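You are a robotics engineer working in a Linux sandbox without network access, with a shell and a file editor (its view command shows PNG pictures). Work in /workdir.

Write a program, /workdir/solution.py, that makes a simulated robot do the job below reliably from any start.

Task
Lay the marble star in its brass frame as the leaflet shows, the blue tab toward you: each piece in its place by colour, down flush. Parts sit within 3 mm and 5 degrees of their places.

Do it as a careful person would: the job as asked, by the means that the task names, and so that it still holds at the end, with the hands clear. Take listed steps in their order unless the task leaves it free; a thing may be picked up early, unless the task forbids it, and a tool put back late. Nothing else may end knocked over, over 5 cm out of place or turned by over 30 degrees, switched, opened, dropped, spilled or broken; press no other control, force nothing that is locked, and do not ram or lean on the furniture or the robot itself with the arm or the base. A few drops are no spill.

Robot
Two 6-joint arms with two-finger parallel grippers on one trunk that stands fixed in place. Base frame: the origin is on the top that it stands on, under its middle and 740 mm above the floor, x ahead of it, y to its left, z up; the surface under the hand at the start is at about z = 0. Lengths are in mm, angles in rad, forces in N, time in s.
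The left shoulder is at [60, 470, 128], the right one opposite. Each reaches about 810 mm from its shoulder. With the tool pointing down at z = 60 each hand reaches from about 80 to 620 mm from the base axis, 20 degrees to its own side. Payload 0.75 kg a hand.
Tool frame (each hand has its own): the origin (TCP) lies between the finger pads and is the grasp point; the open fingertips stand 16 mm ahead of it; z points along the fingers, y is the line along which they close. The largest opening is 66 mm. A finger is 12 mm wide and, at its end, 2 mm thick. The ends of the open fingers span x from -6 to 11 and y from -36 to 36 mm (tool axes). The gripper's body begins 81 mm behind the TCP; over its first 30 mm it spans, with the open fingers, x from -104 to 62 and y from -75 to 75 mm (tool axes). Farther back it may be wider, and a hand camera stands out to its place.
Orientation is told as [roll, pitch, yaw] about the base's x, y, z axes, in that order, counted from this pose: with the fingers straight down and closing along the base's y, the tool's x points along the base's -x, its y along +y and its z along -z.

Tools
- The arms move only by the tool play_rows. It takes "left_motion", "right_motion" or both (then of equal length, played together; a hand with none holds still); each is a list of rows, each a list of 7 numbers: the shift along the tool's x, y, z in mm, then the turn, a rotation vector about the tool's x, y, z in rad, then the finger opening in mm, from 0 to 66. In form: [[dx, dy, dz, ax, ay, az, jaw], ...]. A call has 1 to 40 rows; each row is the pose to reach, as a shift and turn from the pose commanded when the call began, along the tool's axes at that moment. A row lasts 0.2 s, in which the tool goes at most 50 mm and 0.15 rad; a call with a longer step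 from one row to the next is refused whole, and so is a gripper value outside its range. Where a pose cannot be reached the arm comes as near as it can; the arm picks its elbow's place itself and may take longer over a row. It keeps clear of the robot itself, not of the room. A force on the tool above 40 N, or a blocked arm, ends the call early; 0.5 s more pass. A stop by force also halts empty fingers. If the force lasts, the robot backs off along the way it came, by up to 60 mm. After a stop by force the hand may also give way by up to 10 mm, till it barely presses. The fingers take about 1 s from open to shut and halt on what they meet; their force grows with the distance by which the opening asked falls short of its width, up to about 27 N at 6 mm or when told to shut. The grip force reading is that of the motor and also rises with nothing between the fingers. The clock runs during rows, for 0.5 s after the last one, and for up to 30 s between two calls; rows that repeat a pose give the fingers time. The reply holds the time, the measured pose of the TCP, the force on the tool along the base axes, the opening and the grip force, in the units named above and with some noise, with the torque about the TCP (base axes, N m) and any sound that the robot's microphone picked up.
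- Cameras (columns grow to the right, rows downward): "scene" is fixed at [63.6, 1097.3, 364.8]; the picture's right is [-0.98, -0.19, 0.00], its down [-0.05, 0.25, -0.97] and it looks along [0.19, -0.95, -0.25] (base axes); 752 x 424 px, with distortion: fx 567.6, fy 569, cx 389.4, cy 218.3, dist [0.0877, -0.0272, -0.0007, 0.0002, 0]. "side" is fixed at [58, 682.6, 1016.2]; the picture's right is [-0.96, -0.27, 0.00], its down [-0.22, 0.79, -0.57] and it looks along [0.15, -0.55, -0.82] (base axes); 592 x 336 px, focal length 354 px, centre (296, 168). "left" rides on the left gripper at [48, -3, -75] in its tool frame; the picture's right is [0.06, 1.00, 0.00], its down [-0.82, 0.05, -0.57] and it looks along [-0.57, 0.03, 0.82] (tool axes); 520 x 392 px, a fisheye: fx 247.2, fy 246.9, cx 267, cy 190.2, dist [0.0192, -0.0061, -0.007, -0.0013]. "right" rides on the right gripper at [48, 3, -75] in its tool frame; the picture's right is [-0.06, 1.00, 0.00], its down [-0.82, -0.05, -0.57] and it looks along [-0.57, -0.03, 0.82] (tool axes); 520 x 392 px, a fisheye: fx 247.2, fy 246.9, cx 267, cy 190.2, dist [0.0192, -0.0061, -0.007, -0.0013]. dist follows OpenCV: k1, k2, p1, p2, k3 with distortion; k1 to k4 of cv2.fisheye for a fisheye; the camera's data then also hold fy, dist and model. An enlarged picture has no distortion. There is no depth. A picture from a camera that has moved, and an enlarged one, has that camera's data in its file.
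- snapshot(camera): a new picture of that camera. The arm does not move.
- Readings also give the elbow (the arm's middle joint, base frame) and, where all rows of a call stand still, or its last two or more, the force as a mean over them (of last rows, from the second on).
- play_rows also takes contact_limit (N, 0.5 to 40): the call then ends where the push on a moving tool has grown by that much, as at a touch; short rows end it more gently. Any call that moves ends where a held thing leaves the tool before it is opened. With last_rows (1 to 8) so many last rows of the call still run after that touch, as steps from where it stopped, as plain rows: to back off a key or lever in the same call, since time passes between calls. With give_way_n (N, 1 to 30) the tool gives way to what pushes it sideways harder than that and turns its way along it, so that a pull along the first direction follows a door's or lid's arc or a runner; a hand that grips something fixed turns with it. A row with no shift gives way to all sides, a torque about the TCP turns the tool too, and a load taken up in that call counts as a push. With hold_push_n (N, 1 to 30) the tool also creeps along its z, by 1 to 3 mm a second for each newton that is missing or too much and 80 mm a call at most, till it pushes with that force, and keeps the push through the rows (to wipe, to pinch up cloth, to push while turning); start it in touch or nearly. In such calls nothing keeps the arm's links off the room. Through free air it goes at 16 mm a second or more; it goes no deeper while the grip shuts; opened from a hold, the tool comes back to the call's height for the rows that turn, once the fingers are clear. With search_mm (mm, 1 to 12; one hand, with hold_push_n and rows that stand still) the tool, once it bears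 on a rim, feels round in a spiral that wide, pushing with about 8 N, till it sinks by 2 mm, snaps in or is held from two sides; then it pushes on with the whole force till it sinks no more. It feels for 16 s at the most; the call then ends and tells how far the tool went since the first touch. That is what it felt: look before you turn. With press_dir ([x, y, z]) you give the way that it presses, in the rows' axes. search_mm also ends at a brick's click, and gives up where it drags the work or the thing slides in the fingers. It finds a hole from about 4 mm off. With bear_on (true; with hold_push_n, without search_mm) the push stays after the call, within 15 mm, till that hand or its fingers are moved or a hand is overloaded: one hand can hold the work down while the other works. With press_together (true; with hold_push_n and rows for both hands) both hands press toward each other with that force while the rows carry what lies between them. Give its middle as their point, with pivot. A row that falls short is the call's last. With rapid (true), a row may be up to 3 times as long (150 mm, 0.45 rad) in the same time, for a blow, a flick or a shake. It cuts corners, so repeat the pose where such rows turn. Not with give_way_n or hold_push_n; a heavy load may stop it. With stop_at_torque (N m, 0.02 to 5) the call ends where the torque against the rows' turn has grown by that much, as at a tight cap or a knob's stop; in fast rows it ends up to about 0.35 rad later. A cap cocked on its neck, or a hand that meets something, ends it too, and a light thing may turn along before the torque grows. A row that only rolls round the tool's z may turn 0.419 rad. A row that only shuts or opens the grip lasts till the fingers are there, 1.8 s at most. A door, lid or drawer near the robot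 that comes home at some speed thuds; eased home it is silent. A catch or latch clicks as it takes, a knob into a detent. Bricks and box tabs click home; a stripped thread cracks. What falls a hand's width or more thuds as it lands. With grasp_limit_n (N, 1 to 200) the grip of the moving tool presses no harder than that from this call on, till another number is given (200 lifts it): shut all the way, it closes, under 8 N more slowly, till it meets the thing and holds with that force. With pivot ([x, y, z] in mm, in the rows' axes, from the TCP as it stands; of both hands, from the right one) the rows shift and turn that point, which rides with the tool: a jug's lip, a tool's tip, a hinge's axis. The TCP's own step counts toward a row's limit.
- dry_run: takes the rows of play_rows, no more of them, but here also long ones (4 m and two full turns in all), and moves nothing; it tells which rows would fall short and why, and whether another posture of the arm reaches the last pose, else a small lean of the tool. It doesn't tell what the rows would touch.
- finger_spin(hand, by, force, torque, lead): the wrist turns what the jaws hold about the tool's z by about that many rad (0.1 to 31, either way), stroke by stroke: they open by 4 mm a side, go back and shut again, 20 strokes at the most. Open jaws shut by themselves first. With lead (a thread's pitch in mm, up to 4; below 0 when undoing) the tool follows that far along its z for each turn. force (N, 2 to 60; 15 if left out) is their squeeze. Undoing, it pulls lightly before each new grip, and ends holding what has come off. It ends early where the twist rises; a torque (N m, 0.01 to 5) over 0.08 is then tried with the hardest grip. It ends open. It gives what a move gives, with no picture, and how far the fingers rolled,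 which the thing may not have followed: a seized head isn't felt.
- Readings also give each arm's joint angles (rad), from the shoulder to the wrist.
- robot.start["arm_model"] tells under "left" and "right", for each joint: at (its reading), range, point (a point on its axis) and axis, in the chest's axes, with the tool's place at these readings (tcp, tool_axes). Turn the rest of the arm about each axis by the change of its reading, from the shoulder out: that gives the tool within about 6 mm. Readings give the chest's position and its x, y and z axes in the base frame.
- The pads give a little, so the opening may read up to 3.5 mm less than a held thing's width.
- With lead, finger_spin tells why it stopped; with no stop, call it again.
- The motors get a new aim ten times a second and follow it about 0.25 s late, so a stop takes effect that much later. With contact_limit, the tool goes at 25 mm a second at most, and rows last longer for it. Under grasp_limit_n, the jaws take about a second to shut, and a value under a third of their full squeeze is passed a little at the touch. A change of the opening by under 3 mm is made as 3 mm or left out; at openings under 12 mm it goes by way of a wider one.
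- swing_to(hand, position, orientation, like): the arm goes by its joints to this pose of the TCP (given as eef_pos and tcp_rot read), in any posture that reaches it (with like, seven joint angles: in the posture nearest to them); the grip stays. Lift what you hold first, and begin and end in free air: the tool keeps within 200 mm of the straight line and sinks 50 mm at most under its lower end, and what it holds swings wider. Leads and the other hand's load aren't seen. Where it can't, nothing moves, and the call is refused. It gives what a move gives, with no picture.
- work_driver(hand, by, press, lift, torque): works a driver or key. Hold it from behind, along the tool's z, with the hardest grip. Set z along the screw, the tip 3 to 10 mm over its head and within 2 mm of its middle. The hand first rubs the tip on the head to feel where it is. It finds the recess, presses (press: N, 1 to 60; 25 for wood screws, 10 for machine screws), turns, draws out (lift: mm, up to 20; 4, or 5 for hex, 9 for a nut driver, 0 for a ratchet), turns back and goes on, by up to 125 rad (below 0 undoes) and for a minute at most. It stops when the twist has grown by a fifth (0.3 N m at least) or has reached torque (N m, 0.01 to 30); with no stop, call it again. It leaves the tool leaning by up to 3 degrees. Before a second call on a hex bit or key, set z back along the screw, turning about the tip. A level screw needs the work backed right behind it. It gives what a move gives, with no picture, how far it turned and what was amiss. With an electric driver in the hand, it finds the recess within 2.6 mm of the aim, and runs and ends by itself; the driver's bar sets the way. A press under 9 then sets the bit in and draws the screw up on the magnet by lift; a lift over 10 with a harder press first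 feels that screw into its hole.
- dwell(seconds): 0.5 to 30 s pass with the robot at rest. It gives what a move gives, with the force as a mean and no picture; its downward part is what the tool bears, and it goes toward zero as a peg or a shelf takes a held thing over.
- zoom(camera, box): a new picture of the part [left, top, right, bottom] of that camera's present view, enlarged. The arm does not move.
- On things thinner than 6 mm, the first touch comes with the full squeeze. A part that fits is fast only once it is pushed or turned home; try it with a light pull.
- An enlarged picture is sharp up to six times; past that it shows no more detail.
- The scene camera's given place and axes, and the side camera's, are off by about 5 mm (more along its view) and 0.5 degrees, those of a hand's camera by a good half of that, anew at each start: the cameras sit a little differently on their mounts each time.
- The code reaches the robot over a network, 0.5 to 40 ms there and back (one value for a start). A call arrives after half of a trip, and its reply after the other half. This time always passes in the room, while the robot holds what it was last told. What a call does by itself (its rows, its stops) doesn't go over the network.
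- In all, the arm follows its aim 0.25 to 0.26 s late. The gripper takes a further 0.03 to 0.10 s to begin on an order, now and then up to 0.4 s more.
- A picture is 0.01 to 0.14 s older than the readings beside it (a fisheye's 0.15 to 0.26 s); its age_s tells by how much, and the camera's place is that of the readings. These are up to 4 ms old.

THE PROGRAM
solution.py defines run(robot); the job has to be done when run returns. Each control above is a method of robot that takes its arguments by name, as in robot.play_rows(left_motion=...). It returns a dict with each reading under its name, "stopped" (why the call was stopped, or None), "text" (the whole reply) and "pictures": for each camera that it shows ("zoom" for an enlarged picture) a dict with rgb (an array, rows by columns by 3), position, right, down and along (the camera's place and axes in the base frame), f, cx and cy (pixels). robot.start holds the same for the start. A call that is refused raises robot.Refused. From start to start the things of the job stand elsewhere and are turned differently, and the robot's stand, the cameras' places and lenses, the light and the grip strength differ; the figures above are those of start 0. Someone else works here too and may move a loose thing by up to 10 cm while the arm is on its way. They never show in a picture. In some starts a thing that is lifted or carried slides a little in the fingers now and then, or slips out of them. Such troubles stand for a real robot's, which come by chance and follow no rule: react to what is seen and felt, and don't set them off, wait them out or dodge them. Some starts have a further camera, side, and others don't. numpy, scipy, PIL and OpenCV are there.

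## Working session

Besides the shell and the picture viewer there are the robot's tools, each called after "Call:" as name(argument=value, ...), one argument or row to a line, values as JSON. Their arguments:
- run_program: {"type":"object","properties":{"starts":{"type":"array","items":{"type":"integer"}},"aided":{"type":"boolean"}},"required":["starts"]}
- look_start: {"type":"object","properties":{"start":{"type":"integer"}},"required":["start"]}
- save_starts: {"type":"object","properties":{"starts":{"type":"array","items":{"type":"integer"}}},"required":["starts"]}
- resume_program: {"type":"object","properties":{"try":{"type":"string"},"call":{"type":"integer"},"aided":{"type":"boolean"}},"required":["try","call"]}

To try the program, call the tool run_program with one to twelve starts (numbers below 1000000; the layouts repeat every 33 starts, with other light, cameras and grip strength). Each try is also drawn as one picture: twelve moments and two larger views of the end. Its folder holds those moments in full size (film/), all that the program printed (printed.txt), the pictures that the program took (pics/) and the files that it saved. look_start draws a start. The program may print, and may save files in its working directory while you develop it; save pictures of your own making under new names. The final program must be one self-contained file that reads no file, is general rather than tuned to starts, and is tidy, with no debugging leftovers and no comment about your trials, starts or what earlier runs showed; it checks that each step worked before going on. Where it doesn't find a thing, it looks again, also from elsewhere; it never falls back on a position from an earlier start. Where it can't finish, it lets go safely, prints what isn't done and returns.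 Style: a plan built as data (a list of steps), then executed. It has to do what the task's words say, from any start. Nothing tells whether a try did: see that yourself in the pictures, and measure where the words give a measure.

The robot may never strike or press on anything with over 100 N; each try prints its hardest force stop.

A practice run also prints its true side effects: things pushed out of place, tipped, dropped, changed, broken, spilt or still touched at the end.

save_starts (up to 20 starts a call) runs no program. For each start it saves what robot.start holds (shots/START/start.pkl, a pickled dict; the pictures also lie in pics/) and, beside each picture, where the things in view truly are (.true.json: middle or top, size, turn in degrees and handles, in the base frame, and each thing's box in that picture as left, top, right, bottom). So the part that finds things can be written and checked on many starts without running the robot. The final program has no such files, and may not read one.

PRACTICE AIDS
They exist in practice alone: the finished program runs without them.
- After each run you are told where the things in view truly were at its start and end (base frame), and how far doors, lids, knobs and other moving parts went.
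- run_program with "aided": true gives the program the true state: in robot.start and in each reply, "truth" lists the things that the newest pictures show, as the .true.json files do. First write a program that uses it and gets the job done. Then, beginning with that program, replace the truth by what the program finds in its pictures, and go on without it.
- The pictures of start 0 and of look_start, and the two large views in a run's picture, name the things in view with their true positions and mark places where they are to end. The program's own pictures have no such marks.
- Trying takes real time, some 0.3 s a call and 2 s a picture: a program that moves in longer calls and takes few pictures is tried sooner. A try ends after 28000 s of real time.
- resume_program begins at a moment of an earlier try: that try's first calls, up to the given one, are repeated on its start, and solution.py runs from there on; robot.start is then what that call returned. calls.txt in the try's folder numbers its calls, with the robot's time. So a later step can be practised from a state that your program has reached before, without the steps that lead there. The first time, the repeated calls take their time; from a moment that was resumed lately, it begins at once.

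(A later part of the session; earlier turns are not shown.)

```bash
cd /workdir && cat dev/trace.py dev/logger.py dev/exp6.py dev/d1.py dev/d3.py dev/util.py dev/rp.py dev/replay.py dev/ed.py dev/tr.sh; ls runs
```

```text
# ---- dev only
np.set_printoptions(suppress=True,precision=2,linewidth=200)
import builtins as _b
_out=open('trace.txt','w') if __name__!='P' else None
def print(*a,**k):
    _b.print(*a,**k,file=_out,flush=True)
    if _out and len(a)==1 and isinstance(a[0],str) and a[0][0]!=' ': _b.print(*a)
def _d6(T): return unscrew(T)*[1,1,1,57.3,57.3,57.3]
def _wrap(cls,name,before=None,after=None):
    f=getattr(cls,name)
    def g(self,*a,**k):
        c=before(self,*a,**k) if before else None
        r=f(self,*a,**k)
        if after: after(self,r,c,*a,**k)
        return r
    setattr(cls,name,g)
_last={}
def _keep(name):
    f=globals()[name]
    def g(*a,**k):
        r=f(*a,**k); _last[name]=r; _last.setdefault(name+'s',[]).append(r); return r
    globals()[name]=g
_keep('fit_piece'); _keep('fit_frame')
def _now(j):
    a=j.arms[0]; return 't=%.0f #%d'%(max(x.reply['t'] for x in j.arms),vars(a.robot).get('i',len(a.robot.log)-1))
def _prep(j,r,c):
    print('frame',_d6(j.scene.frame),'sheet',j.scene.sheet[:3,3],_now(j))
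    print('loose',len(j.scene.loose),' '.join('%s(%.0f,%.0f)'%(p.colour[0],*p.place[:2]) for p in sorted(j.scene.loose,key=lambda p:p.colour)))
_wrap(Job,'prepare',after=_prep)
_wrap(Job,'lay',before=lambda j,s:print('==',s,POCKETS.index(s.pocket),_now(j)))
def _pk0(j,r):
    print(' pick',r.arm.hand,r.piece.colour,r.piece.place,'lean %.2f cost %.1f'%(tilt_of(r.grip),r.cost),'to',r.target[:3,3],_now(j)); return r.piece.pose.copy()
_wrap(Job,'pick',before=_pk0,after=lambda j,_,c,r:print('  took: moved',_d6(inverse(c)@r.piece.pose)[[0,1,2,5]],'gap',j.arm.gap))
def _h0(j,v): _last['fit_pieces']=[]
def _h1(j,r,c,v):
    fs=_last['fit_pieces']; b=max(fs,key=lambda f:f.merit)
    print('   held',_d6(inverse(PADS)@j.held.pose@j.grip@PADS),'sup %.2f/%d n%d'%(b.support,b.count,len(fs)),end=' ' if _last.get('target') is not None else '\n')
_wrap(Job,'sight_held',_h0,_h1)
def _i0(j,t): _last['target']=inverse(j.scene.frame)@t
def _i1(j,r,c,t): _last['target']=None
_wrap(Job,'insert',_i0,_i1)
_wrap(Job,'free_hand',before=lambda j:_last.update(target=None))
def _sp(j,r,c,v,*a,**k):
    f=_last['fit_frame']; _last['frame']=r
    if j.held is not None and _last.get('target') is not None:
        T=inverse(r@_last['target'])@j.arm.tool@j.held.pose; cs=apply(T,at_height(j.held.shape.outline,-THICK))
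        print('| frame %.2f/%d'%(f.support,f.count),'miss %.2f level %.1f'%(-depth_in(j.held.shape.outline,cs).min(),cs[:,2].mean()),_d6(T)[3:],'F',j.arm.read('ft_force'),_now(j))
_wrap(Job,'sight_pockets',after=_sp)
def _cs(j,r,c,s,*a):
    f=_last['fit_piece']; print('  seat',r,_d6(inverse(_last['frame']@s.pocket.pose)@f.pose),'%.2f/%d'%(f.support,f.count),'frame %.2f'%_last['fit_frame'].support,_now(j))
_wrap(Job,'check_seat',after=_cs)
_wrap(Job,'search',before=lambda j,*a:print(' search',a,_now(j)))
_wrap(Job,'put_down',before=lambda j,s:print(' put down',s[:3,3],_now(j)))
def _rv(j,r,c,*a):
    gone=[p for p in c if p not in j.loose]; new=[p for p in j.loose if p not in c]
    if gone or new: print('  review: gone',[(p.colour,p.place.round()) for p in gone],'new',[(p.colour,p.place.round()) for p in new])
_wrap(Scene,'review',before=lambda j,*a:list(j.loose),after=_rv)
_wrap(Job,'slide',before=lambda j,r:print(' slide',r.arm.hand,r.piece.place,'tilt %.2f cost %.1f'%(tilt_of(r.grip),r.cost),'to',r.target[:3,3],_now(j)))
def _mv(a,r,c,*T,**k):
    if k.get('push'): print('  pressed',_d6(inverse(T[-1])@a.tool),'dz %.1f'%(a.tool[2,3]-T[-1][2,3]),a.read('ft_force')); _last['pressed']=1
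_wrap(Arm,'move',after=_mv)
def _sp2(j,r,c,*a):
    if _last.pop('pressed',0) and j.held is None: print('  felt %.1f'%apply(inverse(r),fingertip(j.arm.tool))[2],'%.2f/%d'%(_last['fit_frame'].support,_last['fit_frame'].count))
_wrap(Job,'sight_pockets',after=_sp2)
_wrap(Job,'check_seat',before=lambda j,*a:_last.pop('pressed',0))


# ---- dev only
import pickle as _pk, time as _time, traceback as _tb
class _Logger:
    def __init__(s, robot):
        s._r=robot; s.start=robot.start; s.Refused=robot.Refused
        s.log=[('start',{},s._pack(robot.start))]; s.t0=_time.time()
    def _pack(s,r,pics=True):
        d={k:v for k,v in r.items() if k!='pictures'}
        d['pictures']={c:{**p,'rgb':cv2.imencode('.png',np.array(p['rgb']))[1]} for c,p in r.get('pictures',{}).items()} if pics else {}
        return d
    def __getattr__(s,name):
        def f(**k):
            try: r=getattr(s._r,name)(**k)
            except s.Refused as e:
                s.log.append((name,k,{'refused':str(e)})); print('REFUSED',name,e); raise
            s.log.append((name,k,s._pack(r,name in('snapshot','zoom')))); return r
        return f
_run=run
def run(robot):
    L=_Logger(robot)
    try: _run(L)
    finally:
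        _pk.dump(L.log,open('log.pkl','wb')); print('wall %.0f s'%(_time.time()-L.t0))

def run(robot):
    import pickle
    job=Job(robot); plan=job.prepare(); sc=job.scene; F=sc.frame
    seed=int(abs(robot.start['right_eef_pos'][0]*10)); rng=np.random.default_rng(seed)
    K=[0,5,9,8][seed%4]; print('K',K); data=[]; spots=[]
    for step in plan[:K]: job.lay(step)
    rest=plan[K:]; rest=[rest[k] for k in rng.permutation(len(rest))][:10]
    for step in rest:
        try:
            job.free_hand()
            target=job.fetch(step); arm,held=job.arm,job.held; job.sight_held(arm.look())
            for _ in range(3000):
                kind=rng.choice(['in','rim','piece','own'],p=[.35,.35,.15,.15]); yaw=rng.uniform(-4,4); a=rng.uniform(0,7); e=np.array([np.cos(a),np.sin(a)])
                if kind=='in': xy=F[:2,3]+115*np.sqrt(rng.uniform())*e
                elif kind=='rim': xy=F[:2,3]+rng.uniform(128,158)*e
                elif kind=='piece': xy=sc.loose[rng.integers(len(sc.loose))].place[:2]+rng.uniform(10,40)*e
                else: xy=target[:2,3]+rng.uniform(1.5,6)*e; yaw=yaw_of(target)+rng.normal()*.02
                spot=flat(*xy,THICK+FLUSH_Z,yaw)
                if all(np.linalg.norm(xy-s)>88 for s in spots) and xy[0]<F[0,3]+110+abs(xy[1]-F[1,3])*.2 and job.planner.strain(arm,Piece(held.colour,spot),job.grip)<2: break
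            else: break
            goal=overhead(spot)@inverse(held.pose)
            if kind=='own':
                job.travel(arm,goal); arm.settle(raised(spot,rng.uniform(0,8))@inverse(held.pose),12); job.release()
            else:
                d=np.r_[unit(xy-arm.tool[:2,3]),0]
                job.travel(arm,arm.within_reach(flat(*(-55*d))@goal)); arm.jaw=held.shape.width+3; arm.load=0; job.held=None
                arm.move(arm.within_reach(flat(*(30*d))@goal))
            shots=[]
            for v in job.look_round(arm,np.r_[xy,30]):
                shots.append(dict(pic=v.picture,camera=v.camera,gains=v.gains,hidden=v.hidden.copy(),truth=robot.log[-1][2].get('truth')))
            data.append(dict(kind=kind,colour=held.colour,xy=xy,shots=shots,frame=F,sheet=sc.sheet,laid={POCKETS.index(c):k for c,k in sc.laid.items()},loose=[(p.colour,p.pose.copy()) for p in sc.loose],spots=list(spots)))
            spots.append(xy); sc.posts.append((*xy,40,60))
            if kind=='piece': sc.loose=[p for p in sc.loose if np.linalg.norm(p.place[:2]-xy)>45]
        except (Mishap,Failure) as m: print('trouble %s'%m)
    pickle.dump(data,open('drops.pkl','wb'))
from util import *
def drops():
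    out=[]
    for run in sorted(glob.glob('../runs/0*/drops.pkl')):
        for d in pickle.load(open(run,'rb')):
            d['run']=run[8:-10]; d['views']=[]
            for s in d['shots']:
                v=S.View(s['pic'],s['camera'],s['gains']); v.hidden=s['hidden'].copy(); d['views'].append(v)
            tr=[t for s in d['shots'] for t in (s['truth'] or []) if t['name'].startswith(d['colour'])]
            known=[(d['frame']@S.POCKETS[k].pose)[:2,3] for k,c in d['laid'].items() if c==d['colour']]
            tr=[t for t in tr if not any(np.linalg.norm(k-t['centre'][:2])<14 and t['centre'][2]<22 for k in known) and not any(c==d['colour'] and np.linalg.norm(P[:2,3]-t['centre'][:2])<12 and t['centre'][2]<10 for c,P in d['loose'])]
            d['true']=min(tr,key=lambda t:np.linalg.norm(d['xy']-t['centre'][:2])) if tr else None
            out.append(d)
    return out
if __name__=='__main__':
    ims=[]
    for n,d in enumerate(drops()):
        t=d['true']; print(n,d['run'],d['kind'],d['colour'],len(d['views']),'aim r%.0f'%np.linalg.norm(d['xy']-d['frame'][:2,3]),t and ((t['centre'][:2]-d['xy']).round(),t['centre'][2],'tilt',t['tilt'],t['foot_top_z']))
        if t:
            v=d['views'][min(1,len(d['views'])-1)]; c=v.pixels(np.array(t['centre'])); k=1.3
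            im=cv2.warpAffine(np.clip(v.rgb,0,255).astype(np.uint8),np.array([[k,0,90-k*c[0]],[0,k,90-k*c[1]]]),(180,180)); cv2.putText(im,str(n),(3,15),0,.5,(255,0,255),2); ims.append(im)
    tile(ims,7)
from d1 import *
import time
log=load('../runs/014_start9'); arms=[S.Arm(Fake(log),h) for h in('left','right')]
D=drops(); ims=[]; found={}
sel=[int(a) for a in sys.argv[1:]]
def wire(im,v,T,sh,M,col):
    C=[S.at_height(sh.outline,0),S.at_height(sh.outline,-18)]
    segs=[(c[k-1],c[k]) for c in C for k in range(4)]+[(C[0][k],C[1][k]) for k in range(4)]
    for a,b in segs:
        u=v.pixels(S.apply(T,np.linspace(a,b,4)))@M[:,:2].T+M[:,2]; cv2.polylines(im,[np.round(u*8).astype(np.int32)],False,col,1,cv2.LINE_AA,3)
for n,d in enumerate(D):
    sc=S.Scene(arms); sc.frame=d['frame']; sc.sheet=d['sheet']; sc.laid={S.POCKETS[k]:c for k,c in d['laid'].items()}; sc.loose=[S.Piece(c,P) for c,P in d['loose']]+found.setdefault(d['run'],[])
    t=d['true']; t0=time.time(); col=d['colour']; sh=S.SHAPES[col]
    if sel and n not in sel: continue
    p,s=sc.clue(d['views'][0],col)
    if np.linalg.norm(p[:2]-t['centre'][:2])>40: print('  wrong clue',p,s); p=np.r_[t['centre'][:2],25]+[8,-8,0]
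    tr=[(v,sc.trace(v,col)) for v in d['views']]
    T,share=S.locate(sh,tr,p,sc.ground); pc=S.Piece(col,T); found[d['run']].append(pc)
    print(n,col,'clue %.2f'%s,'share %.2f'%share,'err',(pc.place-t['centre']).round(1),'tilt %.0f/%d'%(np.degrees(S.tilt_of(T)),t['tilt']),'%.1fs'%(time.time()-t0))
    for v,w in (tr if sel else tr[1:2]):
        c=v.pixels(np.array(t['centre'])); k=1.3; M=np.array([[k,0,90-k*c[0]],[0,k,90-k*c[1]]])
        im=cv2.warpAffine(np.clip(v.rgb,0,255).astype(np.uint8),M,(180,180)); wire(im,v,T,sh,M,(0,255,255)); cv2.putText(im,str(n),(3,15),0,.5,(255,0,255),2); ims.append(im)
        if sel: ims.append(cv2.warpAffine(np.dstack([w*127+128]*3).astype(np.uint8),M,(180,180)))
tile(ims,6 if sel else 7)
import sys,glob,pickle,types,numpy as np,cv2
np.set_printoptions(suppress=True,linewidth=200,precision=2)
def lib():
    m=types.ModuleType('S'); sys.modules['S']=m
    exec(compile(''.join(open(f).read() for f in sorted(glob.glob('/workdir/src/*.py'))),'/workdir/solution.py','exec'),m.__dict__); return m
S=lib()
def load(run):
    log=pickle.load(open(f'{run}/log.pkl','rb'))
    for n,k,d in log:
        for p in d.get('pictures',{}).values(): p['rgb']=cv2.imdecode(p['rgb'],1)
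    return log
class Fake:
    def __init__(s,log): s.start=log[0][2]
def shots(run):
    log=load(run); arms={h:S.Arm(Fake(log),h) for h in('left','right')}
    return log,arms,[(h,tag,log[i][2]['pictures'][h],q,qc) for h,tag,i,q,qc in pickle.load(open(f'{run}/meta.pkl','rb'))]
def view(a,p,q,gap=66):
    v=S.View(p,a.tool_at(q)@a.mount,a.gains); v.hide_fingers(a.tool_at(q),gap); return v
def tile(ims,cols,name='z',scale=1):
    h=max(i.shape[0] for i in ims);w=max(i.shape[1] for i in ims); rows=-(-len(ims)//cols)
    W=np.zeros((rows*h,cols*w,3),np.uint8)
    for k,i in enumerate(ims): W[k//cols*h:k//cols*h+i.shape[0],k%cols*w:k%cols*w+i.shape[1]]=np.clip(i,0,255)
    if scale!=1: W=cv2.resize(W,None,fx=scale,fy=scale,interpolation=cv2.INTER_AREA if scale<1 else cv2.INTER_CUBIC)
    cv2.imwrite(f'/workdir/view/{name}.png',W[...,::-1])
def calibrated(run,verbose=False):
    log,arms,sh=shots(run); sights=[]
    for h,a in arms.items():
        ms=[]
        for hh,tag,p,q,qc in sh:
            if hh==h and tag in('survey','frame'):
                v=S.View(p,a.tool_at(q)@a.read_mount,a.gains); f=S.fit_fingers(v,a.tool_at(q),66)
                ms.append(S.unscrew(S.inverse(a.read_mount)@S.inverse(f.pose)@v.camera))
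        a.mount=a.finger_mount=a.read_mount@S.screw(np.median(ms,0))
        a.gains=S.white_balance([view(a,p,q) for hh,tag,p,q,qc in sh if hh==h and tag=='survey'])
        if verbose: print(h,'mount',np.median(ms,0)*[1,1,1,57,57,57],np.std(ms,0)*[1,1,1,57,57,57])
        for hh,tag,p,q,qc in sh:
            if hh!=h or tag not in('frame','calib'): continue
            v=view(a,p,q)
            if tag=='frame':
                f=S.find_frame(v); own=[]
            else:
                f=S.fit_frame(v,F,{},(12,8,6,4,2,2),(8,8,8,.04,.04,.04))
            own.append(S.Sighting(a,q,S.inverse(v.camera)@f.pose))
            F,r=S.calibrate(own)
            if verbose: print('  ',tag,round(f.support,2),f.count,S.unscrew(F),end=';')
        sights+=own
    F,r=S.calibrate(sights)
    if verbose:
        print('\nframe',S.unscrew(F),'rms',np.sqrt((r**2).mean(0)))
        for h,a in arms.items(): print(h,'off',np.degrees(a.offsets),'stand',S.unscrew(a.stand)*[1,1,1,57,57,57],'gains',a.gains)
    return log,arms,sh,F
def true_pose(t):
    col=t['name'].split()[0]; sh=S.SHAPES[col]
    return col,sh,S.flat(t['centre'][0],t['centre'][1],t['centre'][2]+9,np.radians(t['yaw'])+(np.pi/4 if sh is S.SQUARE else 0))
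def draw(im,v,T,edges,col=(255,0,255),k=1):
    for u in v.pixels(S.apply(T,edges.points)):
        cv2.circle(im,tuple(np.round(((u+.5)*k-.5)*8).astype(int)),6,col,-1,cv2.LINE_AA,3)
def crop(v,T,sh,size=200,guess=None):
    uv=v.pixels(S.apply(T,sh.corners)); c=(uv.min(0)+uv.max(0))/2; r=(uv.max(0)-uv.min(0)).max()*.65+4; k=size/(2*r)
    M=np.array([[k,0,size/2-k*c[0]],[0,k,size/2-k*c[1]]]); im=cv2.warpAffine(np.clip(v.rgb,0,255).astype(np.uint8),M,(size,size),flags=cv2.INTER_CUBIC)
    for P,col in((guess,(0,255,255)),(T,(255,0,255))):
        if P is None: continue
        e=S.outline_edges(sh,(S.inverse(P)@v.camera)[:3,3]); uv=v.pixels(S.apply(P,e.points))
        for u in uv[v.shows(uv)]: cv2.circle(im,tuple(np.round((M[:,:2]@u+M[:,2])*8).astype(int)),5,col,-1,cv2.LINE_AA,3)
    return im
# replay a run with its own code (default) or with the current sources (cur)
from replay import *
def current():
    src=''.join(open(f).read() for f in sorted(glob.glob('/workdir/src/*.py'))+['/workdir/dev/trace.py'])
    m=types.ModuleType('P'); sys.modules['P']=m; open('/tmp/cur.py','w').write(src); exec(compile(src,'/tmp/cur.py','exec'),m.__dict__); return m
if __name__=='__main__':
    P=current(); r=Replay(load(sys.argv[1]))
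    try: P.run(r)
    except Done: print('end of log')
from util import *
class Done(Exception): pass
class Replay:
    class Refused(Exception): pass
    def __init__(s,log): s.log=log; s.start=log[0][2]; s.i=0
    def __getattr__(s,name):
        def f(**k):
            s.i+=1
            if s.i>=len(s.log): raise Done()
            n,kk,d=s.log[s.i]
            assert n==name,(s.i,n,name)
            if 'refused' in d: raise s.Refused(d['refused'])
            return d
        return f
def program(run):
    src=open(f'{run}/solution.py').read().split('# ---- dev only')[0]
    m=types.ModuleType('P'); sys.modules['P']=m; exec(compile(src,f'{run}/solution.py','exec'),m.__dict__); return m
def sub(f,a,b):
    f='/workdir/'+f; s=open(f).read(); assert s.count(a)==1,(f,a,s.count(a)); open(f,'w').write(s.replace(a,b))
def between(f,a,b,new):
    f='/workdir/'+f; s=open(f).read(); assert s.count(a)==1,(f,a,s.count(a)); i=s.index(a); j=s.index(b,i+1) if b else len(s); open(f,'w').write(s[:i]+new+s[j:])
#!/bin/bash
# tr.sh RUN PATTERN BEFORE AFTER
grep -B${3:-8} -A${4:-0} -E "$2" /workdir/runs/$1/trace.txt | sed -E 's/held //g; s/sup //g; s/frame //; s/ +/ /g; s/\[ /[/g; s/([0-9]\.[0-9])[0-9]/\1/g; s/ t=[0-9]+//' | cut -c1-${W:-170}
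003_start0
004_start0
005_start0
006_start0
007_start0
008_start1
008_start2
009_start0
009_start2
010_start10
010_start14
010_start18
010_start20
010_start21
010_start31
010_start5
010_start6
011_start1
011_start2
012_start14
012_start2
013_start11
013_start19
013_start3
013_start4
013_start5
013_start7
013_start8
013_start9
014_start9
015_start12
015_start13
015_start15
015_start16
015_start17
015_start9
016_start22
016_start23
016_start24
016_start26
```

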